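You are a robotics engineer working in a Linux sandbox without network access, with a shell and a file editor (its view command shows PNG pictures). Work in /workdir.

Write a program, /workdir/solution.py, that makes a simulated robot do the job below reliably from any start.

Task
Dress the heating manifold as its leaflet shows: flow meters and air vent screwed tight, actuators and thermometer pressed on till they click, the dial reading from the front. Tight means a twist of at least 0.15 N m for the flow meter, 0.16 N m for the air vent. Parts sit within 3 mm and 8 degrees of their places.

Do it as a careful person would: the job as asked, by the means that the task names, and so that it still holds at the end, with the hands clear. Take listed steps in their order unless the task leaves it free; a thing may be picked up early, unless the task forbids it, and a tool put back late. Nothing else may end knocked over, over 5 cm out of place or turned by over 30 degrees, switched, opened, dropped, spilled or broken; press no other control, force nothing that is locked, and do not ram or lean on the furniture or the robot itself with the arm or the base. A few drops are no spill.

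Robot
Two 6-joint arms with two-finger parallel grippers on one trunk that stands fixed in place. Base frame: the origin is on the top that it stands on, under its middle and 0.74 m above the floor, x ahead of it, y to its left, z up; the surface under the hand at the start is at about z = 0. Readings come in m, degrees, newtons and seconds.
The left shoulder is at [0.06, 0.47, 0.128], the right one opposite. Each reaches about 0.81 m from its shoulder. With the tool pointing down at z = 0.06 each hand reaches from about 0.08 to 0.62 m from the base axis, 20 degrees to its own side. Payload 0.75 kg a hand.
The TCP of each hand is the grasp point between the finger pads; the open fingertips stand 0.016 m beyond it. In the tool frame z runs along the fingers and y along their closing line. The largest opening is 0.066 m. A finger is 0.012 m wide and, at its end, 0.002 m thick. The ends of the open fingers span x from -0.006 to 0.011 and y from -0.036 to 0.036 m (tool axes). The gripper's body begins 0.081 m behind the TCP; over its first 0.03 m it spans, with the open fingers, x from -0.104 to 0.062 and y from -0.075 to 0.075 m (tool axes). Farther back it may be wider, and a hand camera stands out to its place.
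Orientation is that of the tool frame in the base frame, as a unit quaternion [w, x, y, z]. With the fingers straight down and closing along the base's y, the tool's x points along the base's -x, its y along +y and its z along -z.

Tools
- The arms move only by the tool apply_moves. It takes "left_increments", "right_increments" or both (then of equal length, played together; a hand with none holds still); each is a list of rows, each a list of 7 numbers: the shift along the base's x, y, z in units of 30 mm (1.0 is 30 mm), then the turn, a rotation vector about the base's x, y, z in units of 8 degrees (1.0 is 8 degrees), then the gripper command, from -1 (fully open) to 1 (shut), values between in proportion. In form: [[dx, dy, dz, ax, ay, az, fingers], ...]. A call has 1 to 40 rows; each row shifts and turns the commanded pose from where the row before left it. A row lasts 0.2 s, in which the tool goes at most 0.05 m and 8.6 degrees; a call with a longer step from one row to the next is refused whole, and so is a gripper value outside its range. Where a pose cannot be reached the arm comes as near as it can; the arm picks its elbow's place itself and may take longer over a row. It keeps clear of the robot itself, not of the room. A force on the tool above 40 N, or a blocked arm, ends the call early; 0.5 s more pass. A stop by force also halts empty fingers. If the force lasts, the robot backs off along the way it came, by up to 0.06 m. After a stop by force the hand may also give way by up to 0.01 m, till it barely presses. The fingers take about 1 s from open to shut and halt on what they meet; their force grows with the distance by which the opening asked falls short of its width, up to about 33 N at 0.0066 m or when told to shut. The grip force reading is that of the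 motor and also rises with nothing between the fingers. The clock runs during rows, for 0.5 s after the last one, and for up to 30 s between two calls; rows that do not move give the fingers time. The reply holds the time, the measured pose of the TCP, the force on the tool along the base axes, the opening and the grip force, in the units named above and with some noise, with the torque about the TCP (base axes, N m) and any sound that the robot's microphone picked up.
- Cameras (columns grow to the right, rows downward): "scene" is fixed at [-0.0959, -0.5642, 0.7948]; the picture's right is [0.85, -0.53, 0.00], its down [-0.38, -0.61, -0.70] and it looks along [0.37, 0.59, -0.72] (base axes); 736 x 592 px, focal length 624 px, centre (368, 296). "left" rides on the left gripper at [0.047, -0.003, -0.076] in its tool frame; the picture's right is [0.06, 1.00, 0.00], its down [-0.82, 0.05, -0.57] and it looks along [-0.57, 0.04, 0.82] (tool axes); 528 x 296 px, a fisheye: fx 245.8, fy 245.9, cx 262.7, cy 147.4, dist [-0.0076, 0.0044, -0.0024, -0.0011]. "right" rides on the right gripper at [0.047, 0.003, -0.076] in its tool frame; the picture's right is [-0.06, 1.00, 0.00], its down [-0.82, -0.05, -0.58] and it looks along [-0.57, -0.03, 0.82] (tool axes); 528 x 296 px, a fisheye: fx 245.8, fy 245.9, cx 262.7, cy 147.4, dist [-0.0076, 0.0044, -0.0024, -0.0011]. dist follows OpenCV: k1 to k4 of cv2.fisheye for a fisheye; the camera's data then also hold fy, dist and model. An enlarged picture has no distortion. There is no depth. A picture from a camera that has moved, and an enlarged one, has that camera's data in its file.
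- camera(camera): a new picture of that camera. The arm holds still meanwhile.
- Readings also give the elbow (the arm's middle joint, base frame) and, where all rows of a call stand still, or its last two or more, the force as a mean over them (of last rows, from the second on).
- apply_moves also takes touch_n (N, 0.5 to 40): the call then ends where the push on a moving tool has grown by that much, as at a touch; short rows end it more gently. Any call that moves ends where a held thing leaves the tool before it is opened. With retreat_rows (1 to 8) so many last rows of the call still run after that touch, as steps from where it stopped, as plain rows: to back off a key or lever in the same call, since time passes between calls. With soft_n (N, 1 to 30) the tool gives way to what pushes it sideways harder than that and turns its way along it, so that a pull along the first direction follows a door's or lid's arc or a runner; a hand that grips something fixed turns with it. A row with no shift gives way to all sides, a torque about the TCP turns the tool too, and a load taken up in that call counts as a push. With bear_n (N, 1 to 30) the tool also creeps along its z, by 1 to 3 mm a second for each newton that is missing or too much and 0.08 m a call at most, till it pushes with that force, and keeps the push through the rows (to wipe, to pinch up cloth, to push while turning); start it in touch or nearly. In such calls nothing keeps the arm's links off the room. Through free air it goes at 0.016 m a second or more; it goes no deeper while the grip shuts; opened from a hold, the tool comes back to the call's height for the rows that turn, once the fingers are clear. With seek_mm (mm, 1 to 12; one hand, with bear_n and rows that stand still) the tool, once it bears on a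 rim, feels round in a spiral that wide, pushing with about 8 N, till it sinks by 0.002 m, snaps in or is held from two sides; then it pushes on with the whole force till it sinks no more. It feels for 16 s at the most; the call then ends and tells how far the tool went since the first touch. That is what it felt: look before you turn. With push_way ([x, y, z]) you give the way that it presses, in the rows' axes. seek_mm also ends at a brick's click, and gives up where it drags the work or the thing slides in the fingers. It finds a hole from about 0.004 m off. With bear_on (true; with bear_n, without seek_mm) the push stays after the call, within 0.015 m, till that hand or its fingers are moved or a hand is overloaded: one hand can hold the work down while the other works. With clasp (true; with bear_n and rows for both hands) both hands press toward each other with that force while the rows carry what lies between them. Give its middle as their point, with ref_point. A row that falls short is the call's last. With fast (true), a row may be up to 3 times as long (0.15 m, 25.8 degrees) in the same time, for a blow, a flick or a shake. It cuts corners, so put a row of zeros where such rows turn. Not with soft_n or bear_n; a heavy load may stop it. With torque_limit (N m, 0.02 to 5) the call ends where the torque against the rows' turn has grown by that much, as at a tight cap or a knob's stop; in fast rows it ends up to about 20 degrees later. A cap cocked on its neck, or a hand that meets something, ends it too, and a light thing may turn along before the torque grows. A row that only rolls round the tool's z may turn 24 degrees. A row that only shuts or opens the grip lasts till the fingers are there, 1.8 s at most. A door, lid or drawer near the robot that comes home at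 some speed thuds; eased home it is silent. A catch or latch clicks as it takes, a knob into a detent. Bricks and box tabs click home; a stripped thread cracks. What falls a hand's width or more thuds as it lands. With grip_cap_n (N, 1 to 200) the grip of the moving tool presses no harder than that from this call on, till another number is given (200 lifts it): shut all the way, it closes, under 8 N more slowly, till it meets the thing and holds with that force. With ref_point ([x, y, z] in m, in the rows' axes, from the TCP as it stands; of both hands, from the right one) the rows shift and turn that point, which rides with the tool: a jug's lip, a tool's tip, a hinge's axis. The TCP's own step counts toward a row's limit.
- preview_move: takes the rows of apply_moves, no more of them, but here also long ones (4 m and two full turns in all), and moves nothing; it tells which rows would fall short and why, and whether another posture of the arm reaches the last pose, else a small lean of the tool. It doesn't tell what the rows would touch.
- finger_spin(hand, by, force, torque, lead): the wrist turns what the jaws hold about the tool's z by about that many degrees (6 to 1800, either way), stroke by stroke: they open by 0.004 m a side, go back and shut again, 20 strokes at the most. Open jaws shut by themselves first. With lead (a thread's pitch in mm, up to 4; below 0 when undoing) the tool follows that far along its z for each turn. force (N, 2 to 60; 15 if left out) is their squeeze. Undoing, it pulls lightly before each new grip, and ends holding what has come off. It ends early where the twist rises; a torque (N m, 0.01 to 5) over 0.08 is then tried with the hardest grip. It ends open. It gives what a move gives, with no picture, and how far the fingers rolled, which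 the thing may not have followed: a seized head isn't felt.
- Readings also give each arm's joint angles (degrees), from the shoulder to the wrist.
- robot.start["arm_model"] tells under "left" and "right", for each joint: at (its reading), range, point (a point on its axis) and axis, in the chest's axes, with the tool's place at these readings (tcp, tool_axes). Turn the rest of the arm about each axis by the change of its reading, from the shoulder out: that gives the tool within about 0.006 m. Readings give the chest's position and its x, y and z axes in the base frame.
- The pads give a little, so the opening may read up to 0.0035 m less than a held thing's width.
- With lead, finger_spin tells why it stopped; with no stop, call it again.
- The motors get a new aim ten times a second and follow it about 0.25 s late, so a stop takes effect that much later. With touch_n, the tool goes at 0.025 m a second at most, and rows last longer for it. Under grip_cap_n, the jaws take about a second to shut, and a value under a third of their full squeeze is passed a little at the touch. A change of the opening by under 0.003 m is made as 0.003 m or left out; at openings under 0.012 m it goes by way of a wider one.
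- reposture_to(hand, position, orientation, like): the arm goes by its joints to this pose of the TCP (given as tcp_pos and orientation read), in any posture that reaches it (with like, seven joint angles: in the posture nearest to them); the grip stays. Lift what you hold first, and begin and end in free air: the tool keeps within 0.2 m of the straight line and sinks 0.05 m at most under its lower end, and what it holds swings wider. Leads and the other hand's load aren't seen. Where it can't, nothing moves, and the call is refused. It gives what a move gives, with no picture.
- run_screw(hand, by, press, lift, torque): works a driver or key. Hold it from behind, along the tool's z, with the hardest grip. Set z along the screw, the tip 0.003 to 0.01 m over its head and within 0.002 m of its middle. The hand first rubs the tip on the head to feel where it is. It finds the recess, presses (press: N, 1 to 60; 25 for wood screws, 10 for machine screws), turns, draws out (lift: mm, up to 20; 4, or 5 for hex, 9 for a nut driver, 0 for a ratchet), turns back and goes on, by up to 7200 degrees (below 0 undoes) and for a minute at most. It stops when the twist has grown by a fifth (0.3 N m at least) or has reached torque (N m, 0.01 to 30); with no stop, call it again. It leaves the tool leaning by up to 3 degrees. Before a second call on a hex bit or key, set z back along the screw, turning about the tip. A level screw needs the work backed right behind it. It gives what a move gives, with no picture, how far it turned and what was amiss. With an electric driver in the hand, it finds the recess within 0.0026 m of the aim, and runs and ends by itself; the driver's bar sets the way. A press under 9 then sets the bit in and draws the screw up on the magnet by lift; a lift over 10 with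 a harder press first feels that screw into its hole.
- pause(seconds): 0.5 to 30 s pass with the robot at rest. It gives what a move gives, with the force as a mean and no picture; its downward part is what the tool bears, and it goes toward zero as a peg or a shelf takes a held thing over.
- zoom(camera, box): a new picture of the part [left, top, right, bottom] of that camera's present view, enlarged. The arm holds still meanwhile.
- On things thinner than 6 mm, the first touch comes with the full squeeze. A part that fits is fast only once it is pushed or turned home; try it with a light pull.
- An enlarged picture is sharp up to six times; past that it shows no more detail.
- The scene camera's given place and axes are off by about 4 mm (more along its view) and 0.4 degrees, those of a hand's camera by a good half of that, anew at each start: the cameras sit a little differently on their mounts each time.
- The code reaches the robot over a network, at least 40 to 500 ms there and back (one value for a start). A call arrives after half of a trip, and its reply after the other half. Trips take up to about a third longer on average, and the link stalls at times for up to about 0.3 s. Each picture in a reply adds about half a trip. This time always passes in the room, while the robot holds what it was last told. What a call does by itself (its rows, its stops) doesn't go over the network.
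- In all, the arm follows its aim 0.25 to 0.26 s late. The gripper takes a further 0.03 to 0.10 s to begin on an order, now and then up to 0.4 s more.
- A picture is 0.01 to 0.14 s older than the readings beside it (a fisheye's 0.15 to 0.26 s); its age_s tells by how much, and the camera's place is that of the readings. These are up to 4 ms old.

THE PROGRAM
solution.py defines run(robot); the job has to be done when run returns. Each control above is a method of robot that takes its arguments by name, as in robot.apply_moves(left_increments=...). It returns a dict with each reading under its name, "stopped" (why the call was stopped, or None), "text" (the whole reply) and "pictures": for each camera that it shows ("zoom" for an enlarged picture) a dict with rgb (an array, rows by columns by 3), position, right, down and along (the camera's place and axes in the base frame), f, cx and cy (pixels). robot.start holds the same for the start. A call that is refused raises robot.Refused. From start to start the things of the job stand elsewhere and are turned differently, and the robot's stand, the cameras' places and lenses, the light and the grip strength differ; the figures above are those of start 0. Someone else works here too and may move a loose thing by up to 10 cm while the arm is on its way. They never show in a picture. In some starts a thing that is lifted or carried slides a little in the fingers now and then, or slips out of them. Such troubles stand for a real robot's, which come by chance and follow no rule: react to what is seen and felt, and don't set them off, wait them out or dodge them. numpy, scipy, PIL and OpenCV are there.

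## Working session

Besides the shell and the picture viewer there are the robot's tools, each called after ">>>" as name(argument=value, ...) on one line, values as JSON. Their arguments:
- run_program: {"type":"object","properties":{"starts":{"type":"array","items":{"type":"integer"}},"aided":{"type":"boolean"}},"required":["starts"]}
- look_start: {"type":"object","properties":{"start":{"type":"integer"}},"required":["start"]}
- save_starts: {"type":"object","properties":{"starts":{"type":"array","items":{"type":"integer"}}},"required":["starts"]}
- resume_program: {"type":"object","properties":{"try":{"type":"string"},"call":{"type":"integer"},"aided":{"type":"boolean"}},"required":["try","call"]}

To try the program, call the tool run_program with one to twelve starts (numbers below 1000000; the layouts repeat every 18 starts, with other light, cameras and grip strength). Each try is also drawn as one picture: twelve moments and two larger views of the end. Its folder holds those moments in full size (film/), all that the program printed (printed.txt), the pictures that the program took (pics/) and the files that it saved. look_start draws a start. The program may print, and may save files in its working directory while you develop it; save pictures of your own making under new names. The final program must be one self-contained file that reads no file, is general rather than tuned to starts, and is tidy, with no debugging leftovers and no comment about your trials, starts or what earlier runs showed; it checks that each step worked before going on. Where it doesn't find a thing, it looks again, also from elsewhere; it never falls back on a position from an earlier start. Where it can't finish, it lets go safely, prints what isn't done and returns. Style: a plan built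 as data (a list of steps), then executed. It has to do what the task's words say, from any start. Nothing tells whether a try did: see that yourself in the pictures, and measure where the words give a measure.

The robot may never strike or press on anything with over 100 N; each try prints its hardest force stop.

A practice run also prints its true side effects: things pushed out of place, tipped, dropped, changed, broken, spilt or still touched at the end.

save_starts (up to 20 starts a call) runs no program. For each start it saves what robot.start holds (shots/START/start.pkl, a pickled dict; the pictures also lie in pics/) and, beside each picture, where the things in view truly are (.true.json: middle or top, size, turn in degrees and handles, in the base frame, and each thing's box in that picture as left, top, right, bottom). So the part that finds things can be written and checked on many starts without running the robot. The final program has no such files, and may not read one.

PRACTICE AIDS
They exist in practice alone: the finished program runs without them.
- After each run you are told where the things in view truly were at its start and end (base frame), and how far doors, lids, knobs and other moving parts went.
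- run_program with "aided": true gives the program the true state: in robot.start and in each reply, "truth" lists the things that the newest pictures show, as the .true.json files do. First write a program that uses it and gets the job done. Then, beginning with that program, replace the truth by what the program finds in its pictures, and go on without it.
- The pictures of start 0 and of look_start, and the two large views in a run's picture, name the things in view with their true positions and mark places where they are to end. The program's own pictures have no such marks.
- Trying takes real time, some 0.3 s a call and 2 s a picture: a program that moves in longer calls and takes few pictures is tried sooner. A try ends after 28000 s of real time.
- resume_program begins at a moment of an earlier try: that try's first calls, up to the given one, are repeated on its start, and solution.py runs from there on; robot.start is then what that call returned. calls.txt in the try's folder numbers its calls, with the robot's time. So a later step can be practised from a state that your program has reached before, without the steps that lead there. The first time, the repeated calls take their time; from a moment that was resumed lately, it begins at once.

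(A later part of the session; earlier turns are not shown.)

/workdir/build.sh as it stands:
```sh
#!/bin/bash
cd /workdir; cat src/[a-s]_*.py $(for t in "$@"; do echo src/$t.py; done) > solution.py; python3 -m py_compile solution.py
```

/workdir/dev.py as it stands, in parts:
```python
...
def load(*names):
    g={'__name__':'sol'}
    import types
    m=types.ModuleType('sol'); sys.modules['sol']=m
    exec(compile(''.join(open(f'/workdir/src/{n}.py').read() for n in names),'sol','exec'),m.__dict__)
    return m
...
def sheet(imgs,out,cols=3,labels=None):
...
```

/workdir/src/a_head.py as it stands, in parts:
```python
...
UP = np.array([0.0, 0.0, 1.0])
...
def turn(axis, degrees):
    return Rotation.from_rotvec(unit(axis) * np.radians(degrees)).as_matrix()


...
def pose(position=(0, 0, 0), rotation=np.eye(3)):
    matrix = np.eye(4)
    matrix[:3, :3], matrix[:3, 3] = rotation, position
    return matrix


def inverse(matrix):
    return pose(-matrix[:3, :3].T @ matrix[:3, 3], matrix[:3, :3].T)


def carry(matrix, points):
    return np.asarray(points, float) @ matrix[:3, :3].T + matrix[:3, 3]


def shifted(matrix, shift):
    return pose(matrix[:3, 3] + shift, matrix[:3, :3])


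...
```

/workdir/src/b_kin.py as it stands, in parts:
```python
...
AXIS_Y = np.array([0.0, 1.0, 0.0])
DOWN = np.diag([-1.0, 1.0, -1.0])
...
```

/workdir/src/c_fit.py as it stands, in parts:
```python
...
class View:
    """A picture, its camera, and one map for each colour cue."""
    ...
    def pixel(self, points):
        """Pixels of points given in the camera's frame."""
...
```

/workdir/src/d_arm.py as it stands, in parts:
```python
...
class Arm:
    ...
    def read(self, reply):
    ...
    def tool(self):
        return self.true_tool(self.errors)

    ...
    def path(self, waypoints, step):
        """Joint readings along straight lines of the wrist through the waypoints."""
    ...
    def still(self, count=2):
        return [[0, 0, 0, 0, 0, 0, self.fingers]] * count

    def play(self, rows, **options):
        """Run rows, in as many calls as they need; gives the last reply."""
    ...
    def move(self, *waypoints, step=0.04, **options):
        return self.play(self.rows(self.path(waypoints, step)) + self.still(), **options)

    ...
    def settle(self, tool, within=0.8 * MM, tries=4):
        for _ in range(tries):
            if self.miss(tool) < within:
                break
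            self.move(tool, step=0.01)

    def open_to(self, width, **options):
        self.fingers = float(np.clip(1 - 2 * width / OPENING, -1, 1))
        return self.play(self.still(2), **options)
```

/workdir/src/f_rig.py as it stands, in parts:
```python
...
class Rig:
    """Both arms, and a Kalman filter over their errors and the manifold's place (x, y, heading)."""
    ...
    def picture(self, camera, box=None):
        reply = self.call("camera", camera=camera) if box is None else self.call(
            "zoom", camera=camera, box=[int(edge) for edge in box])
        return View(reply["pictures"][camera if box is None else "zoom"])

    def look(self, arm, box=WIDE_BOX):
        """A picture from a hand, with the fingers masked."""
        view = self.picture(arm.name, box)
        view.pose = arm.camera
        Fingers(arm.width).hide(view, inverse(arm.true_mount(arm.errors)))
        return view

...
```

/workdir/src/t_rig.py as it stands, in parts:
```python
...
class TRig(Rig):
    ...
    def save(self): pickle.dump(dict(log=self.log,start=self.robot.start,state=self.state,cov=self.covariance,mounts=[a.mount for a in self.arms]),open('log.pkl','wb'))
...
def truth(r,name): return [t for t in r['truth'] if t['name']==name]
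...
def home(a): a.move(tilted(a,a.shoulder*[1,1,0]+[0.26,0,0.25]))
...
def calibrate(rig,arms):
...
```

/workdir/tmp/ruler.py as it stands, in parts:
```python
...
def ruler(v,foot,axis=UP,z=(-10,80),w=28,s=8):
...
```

View /workdir/tmp/a.png

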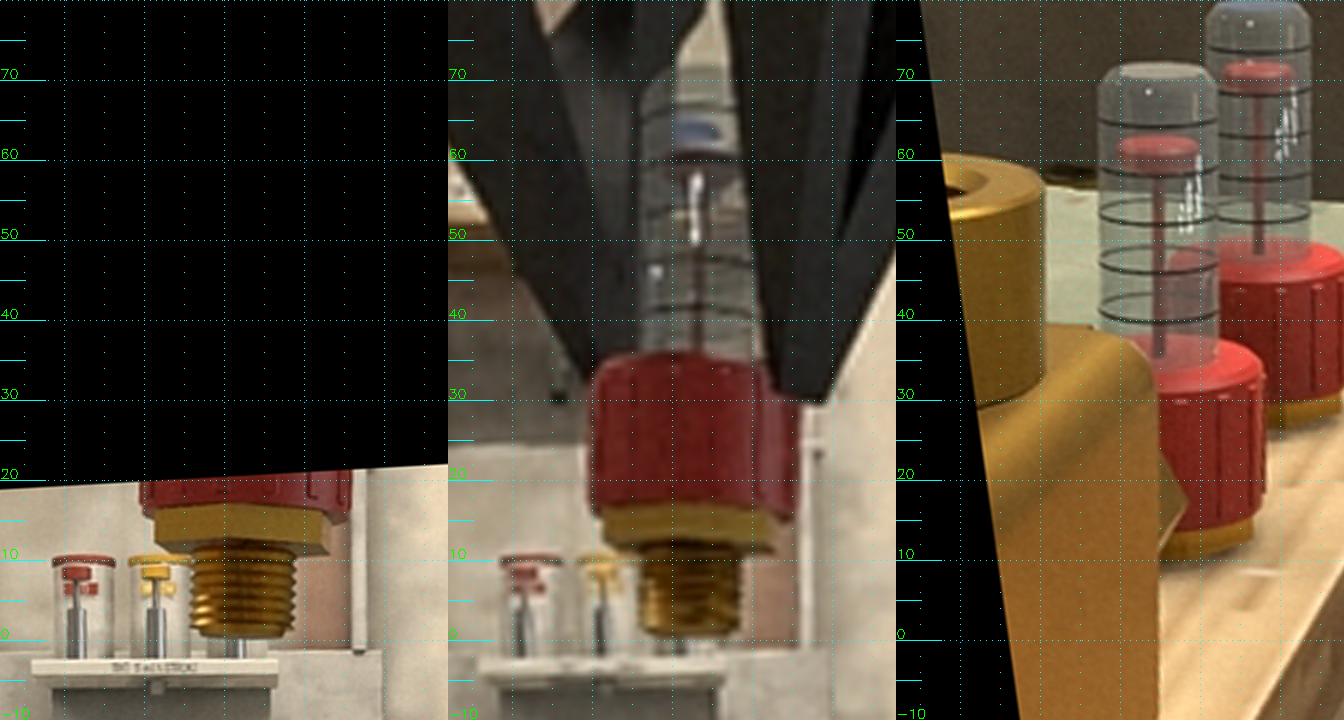

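```bash
cd /workdir
cat >> src/t_rig.py <<'E'
def pick(rig,a,p,width,yaw,up=0.08):
    G=pose(p,turn(UP,yaw)@DOWN)
    a.move(shifted(G,[0,0,0.1])); a.open_to(min(0.066,width+0.022)); a.settle(shifted(G,[0,0,0.1])); rig.look(a)
    a.move(shifted(G,[0,0,0.03])); a.settle(shifted(G,[0,0,0.03])); rig.look(a)
    a.move(G,step=0.01); rig.look(a); a.open_to(0); print('held',a.width,end=' '); 
    a.move(shifted(a.tool,[0,0,up]),step=0.015); rig.look(a); return G
def show(rig,a,b,tilt=0):
    s=np.sign(a.shoulder[1])
    a.move(shifted(a.tool,[0,0,0.24-a.tool[2,3]]))
    H=pose([0.33,0.06*s,0.24],turn(UP,-60*s)@DOWN); a.move(H)
    V=pose([0.33,-0.05*s,0.235],turn(UP,90*s)@turn(AXIS_Y,-60)@DOWN); b.move(shifted(V,[0,-0.1*s,0.03]),V)
    for T in (H,pose([0.33,0.06*s,0.24],turn(UP,-90*s)@turn(AXIS_Y,-55)@DOWN)):
        a.move(T); v=rig.look(b,None); c=v.pixel(carry(inverse(v.pose),carry(a.tool,[0,0,0.008]))); rig.look(b,[c[0]-55,c[1]-55,c[0]+55,c[1]+55])
    b.move(shifted(V,[0,-0.1*s,0.03])); home(b); a.move(H)
def putback(rig,a,G):
    a.move(shifted(G,[0,0,0.18]),shifted(G,[0,0,0.025])); a.settle(shifted(G,[0,0,0.025])); a.move(G,step=0.008); a.open_to(a.width+0.016); a.move(shifted(G,[0,0,0.12])); a.open_to(0.066); home(a)
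E
cat > src/t5.py <<'E'
def run(robot):
    rig=TRig(robot); a,b=rig.right,rig.left
    try:
        calibrate(rig,rig.arms)
        st=robot.start
        for arm,oth,name,k,z,w,yaw in ((a,b,'air vent',0,0.062,0.034,90),(a,b,'dial thermometer',0,0.050,0.041,90),(b,a,'actuator',1,0.050,0.042,0),(b,a,'adapter ring',0,0.0185,0.038,-90)):
            rig.tag=name; t=truth(st,name)[k]
            G=pick(rig,arm,[*t['centre'][:2],z],w,yaw); show(rig,arm,oth); putback(rig,arm,G)
        rig.tag='push'
        a.open_to(0); P=pose([0.235,-0.06,0.075],turn(UP,90)@DOWN)
        a.move(shifted(P,[0,0,0.12]),P); print(a.force)
        for k in range(8):
            a.move(shifted(P,[0.012+0.005*k,0,0]),step=0.005) if k==0 else a.play([[0.005/0.03,0,0,0,0,0,1]]+a.still())
            print(a.tool[:3,3]*1000,a.force,truth(rig.last,'heating manifold')[0]['centre'] if truth(rig.last,'heating manifold') else rig.picture('scene') and None,rig.last['stopped'])
            if np.linalg.norm(a.force)>28: break
        a.move(P,shifted(P,[0,0,0.15])); home(a)
    finally: rig.save()
E
./build.sh t_rig t5
```

```text
(no output)
```

>>> run_program(starts=[12], aided=true)

```text
start 12: the program ran to its end; ended at 317 s after 178 calls; force stops 0; side effects: none; picture: runs/011_start12/film.png
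truly, at the start (base frame, m): heating manifold middle [0.325, -0.005, 0.061], turned -90.0 degrees; adapter ring middle [0.146, 0.065, 0.008], turned 144.0 degrees; adapter ring middle [0.216, 0.421, 0.015], turned 7.0 degrees; adapter ring middle [0.182, 0.256, 0.013], turned 152.0 degrees; actuator middle [0.386, 0.374, 0.03], turned -134.0 degrees; actuator middle [0.385, 0.275, 0.036], turned -90.0 degrees; actuator middle [0.385, 0.2, 0.036], turned -90.0 degrees; flow meter middle [0.395, -0.23, 0.049], turned -90.0 degrees; flow meter middle [0.395, -0.29, 0.049], turned -90.0 degrees; flow meter middle [0.395, -0.35, 0.049], turned -90.0 degrees; air vent middle [0.285, -0.24, 0.046], turned -90.0 degrees; dial thermometer middle [0.285, -0.33, 0.03], turned -90.0 degrees; manifold kit board middle [0.345, -0.005, 0.017], turned -90.0 degrees; manifold leaflet middle [0.642, 0.059, 0.133], turned -97.0 degrees
truly, at the end (base frame, m): heating manifold middle [0.325, -0.005, 0.061], turned -90.0 degrees; adapter ring middle [0.146, 0.065, 0.008], turned 144.0 degrees; adapter ring middle [0.216, 0.421, 0.015], turned 7.0 degrees; adapter ring middle [0.182, 0.256, 0.013], turned 152.0 degrees; actuator middle [0.383, 0.372, 0.03], turned -156.0 degrees; actuator middle [0.385, 0.278, 0.036], turned -91.0 degrees; actuator middle [0.385, 0.2, 0.036], turned -90.0 degrees; flow meter middle [0.395, -0.23, 0.049], turned -90.0 degrees; flow meter middle [0.395, -0.29, 0.049], turned -90.0 degrees; flow meter middle [0.395, -0.35, 0.049], turned -90.0 degrees; air vent middle [0.285, -0.24, 0.046], turned -90.0 degrees; dial thermometer middle [0.284, -0.33, 0.03], turned -91.0 degrees; wax tin middle [0.23, 0.635, 0.01], turned -90.0 degrees; yellow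 carton middle [0.265, 0.715, 0.009], turned -84.0 degrees; brown mailer right inner wall middle [0.103, 0.709, 0.002], turned to 0.0 degrees (shut 90.0, open 0.0); brown mailer right lid wing middle [0.276, 0.796, 0.002], turned to 0.0 degrees (shut 90.0, open 0.0)
truly, parts that move: brown mailer right inner wall turns from 90 (shut) to 0 (open) degrees: 0 at the start, 0 to 0 on the way, 0 at the end; brown mailer right lid wing turns from 90 (shut) to 0 (open) degrees: 0 at the start, 0 to 0 on the way, 0 at the end
left [100.   87.4  93.4  85.8] [ 1.   0.3 -0.  -3.4 -0.4  0.9] [-1.3  2.8 -0.2  2.4  0.1 -1.4]
right [100.   85.6  79.6  87.7] [-0.9 -0.1 -0.3  2.8 -0.5 -0.2] [-1.3 -2.7  0.1  3.  -4.3  0.4]
held 0.0331 held 0.0395 held 0.0408 held 0.0 [-0.2  0.6  4.8]
[246.2 -58.   76.4] [ -5.8 -10.4  -0.4] [0.325, -0.005, 0.061] None
[252.  -58.6  77.5] [ -5.4 -11.2  -1.6] [0.325, -0.005, 0.061] None
[251.9 -57.7  77.4] [ -7.9 -13.6   0. ] [0.325, -0.005, 0.061] None
[251.9 -56.9  77.3] [-11.1 -17.9   2.6] [0.325, -0.005, 0.061] None
[251.8 -57.   77.4] [-16.  -21.1   3.9] [0.325, -0.005, 0.061] None
[251.8 -57.1  77.6] [-19.7 -28.2   8.3] [0.325, -0.005, 0.061] None
```

```bash
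cd /workdir && cat > tmp/show.py <<'E'
import sys; sys.path.insert(0,'/workdir')
from dev import *
L=pickle.load(open(glob.glob('/workdir/runs/'+sys.argv[1]+'*')[0]+'/log.pkl','rb'))
sel=eval('lambda e,i:'+sys.argv[2]); sc=float(sys.argv[3]); ims=[];lab=[]
for i,e in enumerate(L['log']):
    if e['call'] in('zoom','camera') and sel(e,i):
        im=list(e['r']['pictures'].values())[0]['rgb']; ims.append(cv2.resize(im,None,fx=sc,fy=sc,interpolation=cv2.INTER_AREA)); lab.append(f"{i} {e['tag']}")
sheet(ims,'/workdir/tmp/a.png',int(sys.argv[4]),lab)
E
python3 tmp/show.py 011 "e['tag'] and e['call']=='zoom'" 0.62 6
```

```text
(no output)
```

View /workdir/tmp/a.png

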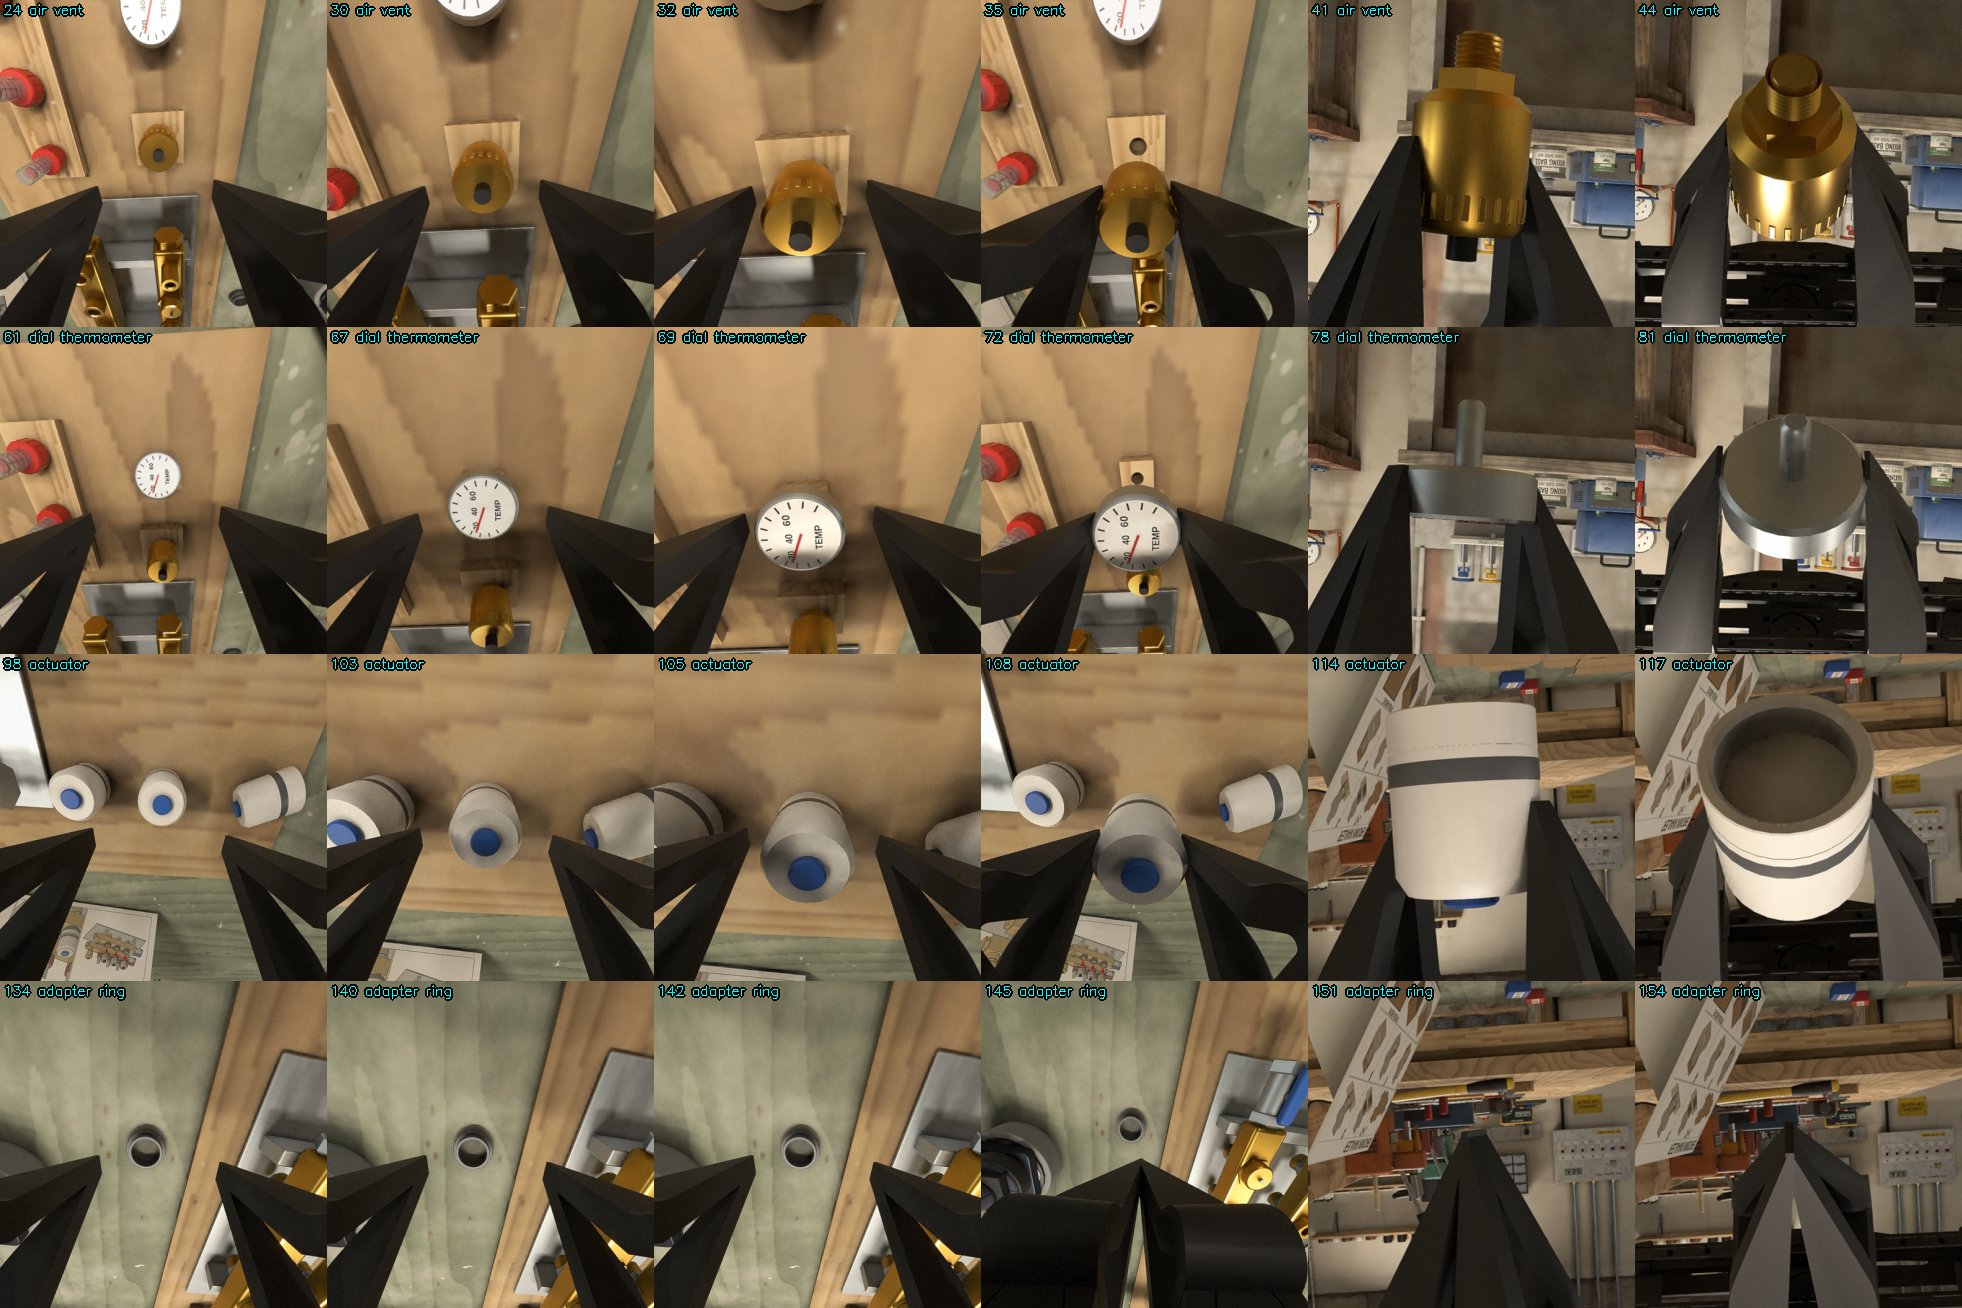

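```bash
cd /workdir && python3 - <<'E'
import pickle,numpy as np
L=pickle.load(open('runs/011_start12/log.pkl','rb'))
def extra(r): return ' | '.join(l for l in r['text'].split('\n') if not l.startswith(('left_','right_','time_s','chest','left joints','right joints')))[:600]
for i,e in enumerate(L['log']):
    if e['call']=='apply_moves' and extra(e['r']): print(i,e['state']['left']['tool'][:3,3].round(3),extra(e['r']))
E
cat > tmp/r2.py <<'E'
exec(open('tmp/ruler.py').read().split("if __name__")[0])
L=pickle.load(open('runs/011_start12/log.pkl','rb')); ims=[]
for i,name,h,H in ((41,'air vent','left',.064),(78,'dial thermometer','left',.034),(114,'actuator','right',.054)):
    e=L['log'][i]; v=View(e['r']['pictures']['zoom']); v.pose=e['state'][h]['camera']; o='right' if h=='left' else 'left'
    t=[x for x in e['r']['truth'] if x['name']==name and x['centre'][2]>.15][0]; print(t, carry(inverse(e['state'][o]['tool']),t['centre'])*1000,v.pose[:3,3])
    ims.append(ruler(v,np.array(t['centre'])-[0,0,H/2],z=(-10,70),s=10))
sheet(ims,'tmp/a.png',3)
E
python3 tmp/r2.py
```

```text
128 [0.155 0.092 0.124] left hand out of reach, approached as far as the arm can: row 12 (row 12: the arm would meet the robot's body; short by 0.028 m and 5.0 degrees)
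130 [0.155 0.091 0.124] left hand out of reach, approached as far as the arm can: row 1 (row 1: the arm would meet the robot's body; short by 0.01 m and 2.0 degrees)
131 [0.155 0.091 0.124] left hand out of reach, approached as far as the arm can: row 1 (row 1: the arm would meet the robot's body; short by 0.009 m and 2.0 degrees)
132 [0.155 0.091 0.124] left hand out of reach, approached as far as the arm can: row 1 (row 1: the arm would meet the robot's body; short by 0.01 m and 2.0 degrees)
133 [0.155 0.091 0.124] left hand out of reach, approached as far as the arm can: row 1 (row 1: the arm would meet the robot's body; short by 0.01 m and 2.0 degrees)
135 [0.155 0.091 0.123] left hand out of reach, approached as far as the arm can: row 1 (row 1: the arm would meet the robot's body; short by 0.028 m and 2.0 degrees)
136 [0.155 0.091 0.122] left hand out of reach, approached as far as the arm can: row 1 (row 1: the arm would meet the robot's body; short by 0.013 m and 1.0 degrees)
137 [0.155 0.09  0.122] left hand out of reach, approached as far as the arm can: row 1 (row 1: the arm would meet the robot's body; short by 0.011 m and 1.0 degrees)
138 [0.155 0.09  0.122] left hand out of reach, approached as far as the arm can: row 1 (row 1: the arm would meet the robot's body; short by 0.01 m and 1.0 degrees)
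139 [0.155 0.09  0.122] left hand out of reach, approached as far as the arm can: row 1 (row 1: the arm would meet the robot's body; short by 0.012 m and 1.0 degrees)
141 [0.156 0.09  0.123] left hand out of reach, approached as far as the arm can: row 1 (row 1: the arm would meet the robot's body; short by 0.012 m and 1.0 degrees)
158 [0.161 0.065 0.204] left hand out of reach, approached as far as the arm can: row 6 (row 6: the arm would meet the robot's body; short by 0.014 m and 2.0 degrees)
159 [0.161 0.065 0.196] left hand out of reach, approached as far as the arm can: row 2 (row 2: the arm would meet the robot's body; short by 0.017 m and 1.0 degrees)
160 [0.161 0.065 0.196] left hand out of reach, approached as far as the arm can: row 1 (row 1: the arm would meet the robot's body; short by 0.019 m and 1.0 degrees)
161 [0.161 0.065 0.196] left hand out of reach, approached as far as the arm can: row 1 (row 1: the arm would meet the robot's body; short by 0.017 m and 1.0 degrees)
162 [0.161 0.065 0.196] left hand out of reach, approached as far as the arm can: row 1 (row 1: the arm would meet the robot's body; short by 0.018 m and 1.0 degrees)
163 [0.161 0.065 0.196] left hand out of reach, approached as far as the arm can: row 1 (row 1: the arm would meet the robot's body; short by 0.016 m and 1.0 degrees)
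165 [0.161 0.066 0.196] left hand out of reach, approached as far as the arm can: row 1 (row 1: the arm would meet the robot's body; short by 0.029 m and 2.0 degrees)
{'name': 'air vent', 'centre': [0.331, -0.058, 0.222], 'size': [0.034, 0.034, 0.064], 'yaw': -120.0, 'tilt': 2, 'foot_top_z': [0.19, 0.255]} [-0.61 -0.32 13.04] [0.33 0.14 0.23]
{'name': 'dial thermometer', 'centre': [0.331, -0.059, 0.217], 'size': [0.041, 0.041, 0.034], 'yaw': -122.0, 'tilt': 1, 'foot_top_z': [0.2, 0.235]} [ 0.49 -0.27 18.15] [0.33 0.14 0.23]
{'name': 'actuator', 'centre': [0.329, 0.06, 0.226], 'size': [0.042, 0.042, 0.054], 'yaw': -151.0, 'tilt': 0, 'foot_top_z': [0.198, 0.253]} [ 0.06 -0.64 13.15] [ 0.33 -0.14  0.23]
```

View /workdir/tmp/a.png

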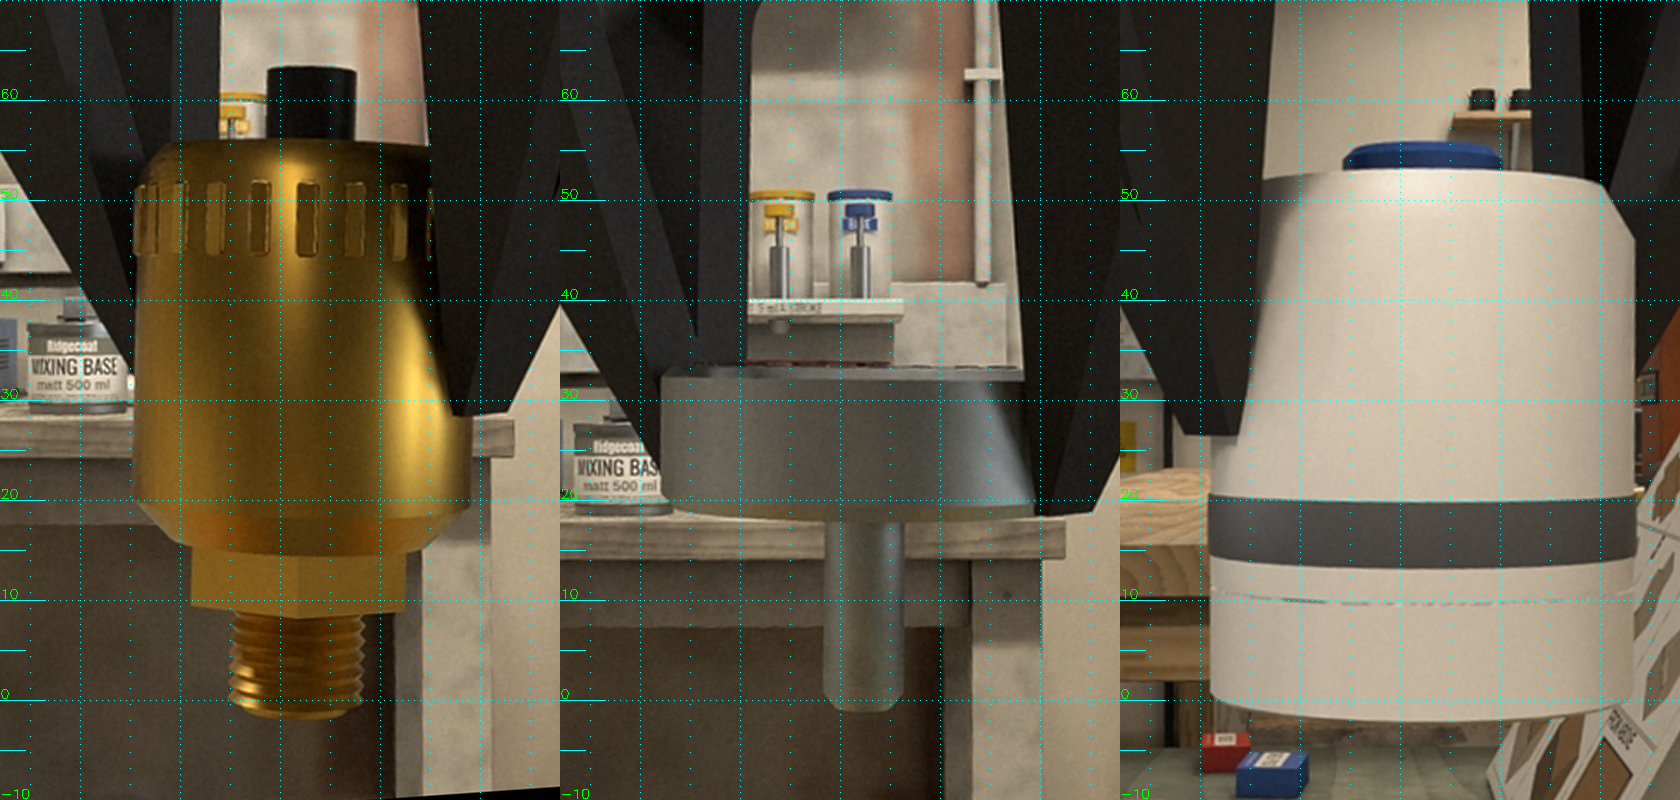

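```bash
cd /workdir; ls; wc -l src/*.py; cat build.sh
```

```text
__pycache__
build.sh
dev.py
mont.py
pics
runs
shots
solution.py
src
start0
tmp
   65 src/a_head.py
   33 src/arm0.py
   33 src/b_kin.py
  275 src/c_fit.py
  133 src/d_arm.py
   35 src/e_parts.py
  117 src/f_rig.py
   19 src/t1.py
   28 src/t2.py
   28 src/t3.py
   21 src/t4.py
   17 src/t5.py
   46 src/t_rig.py
  850 total
#!/bin/bash
cd /workdir; cat src/[a-s]_*.py $(for t in "$@"; do echo src/$t.py; done) > solution.py; python3 -m py_compile solution.py
```

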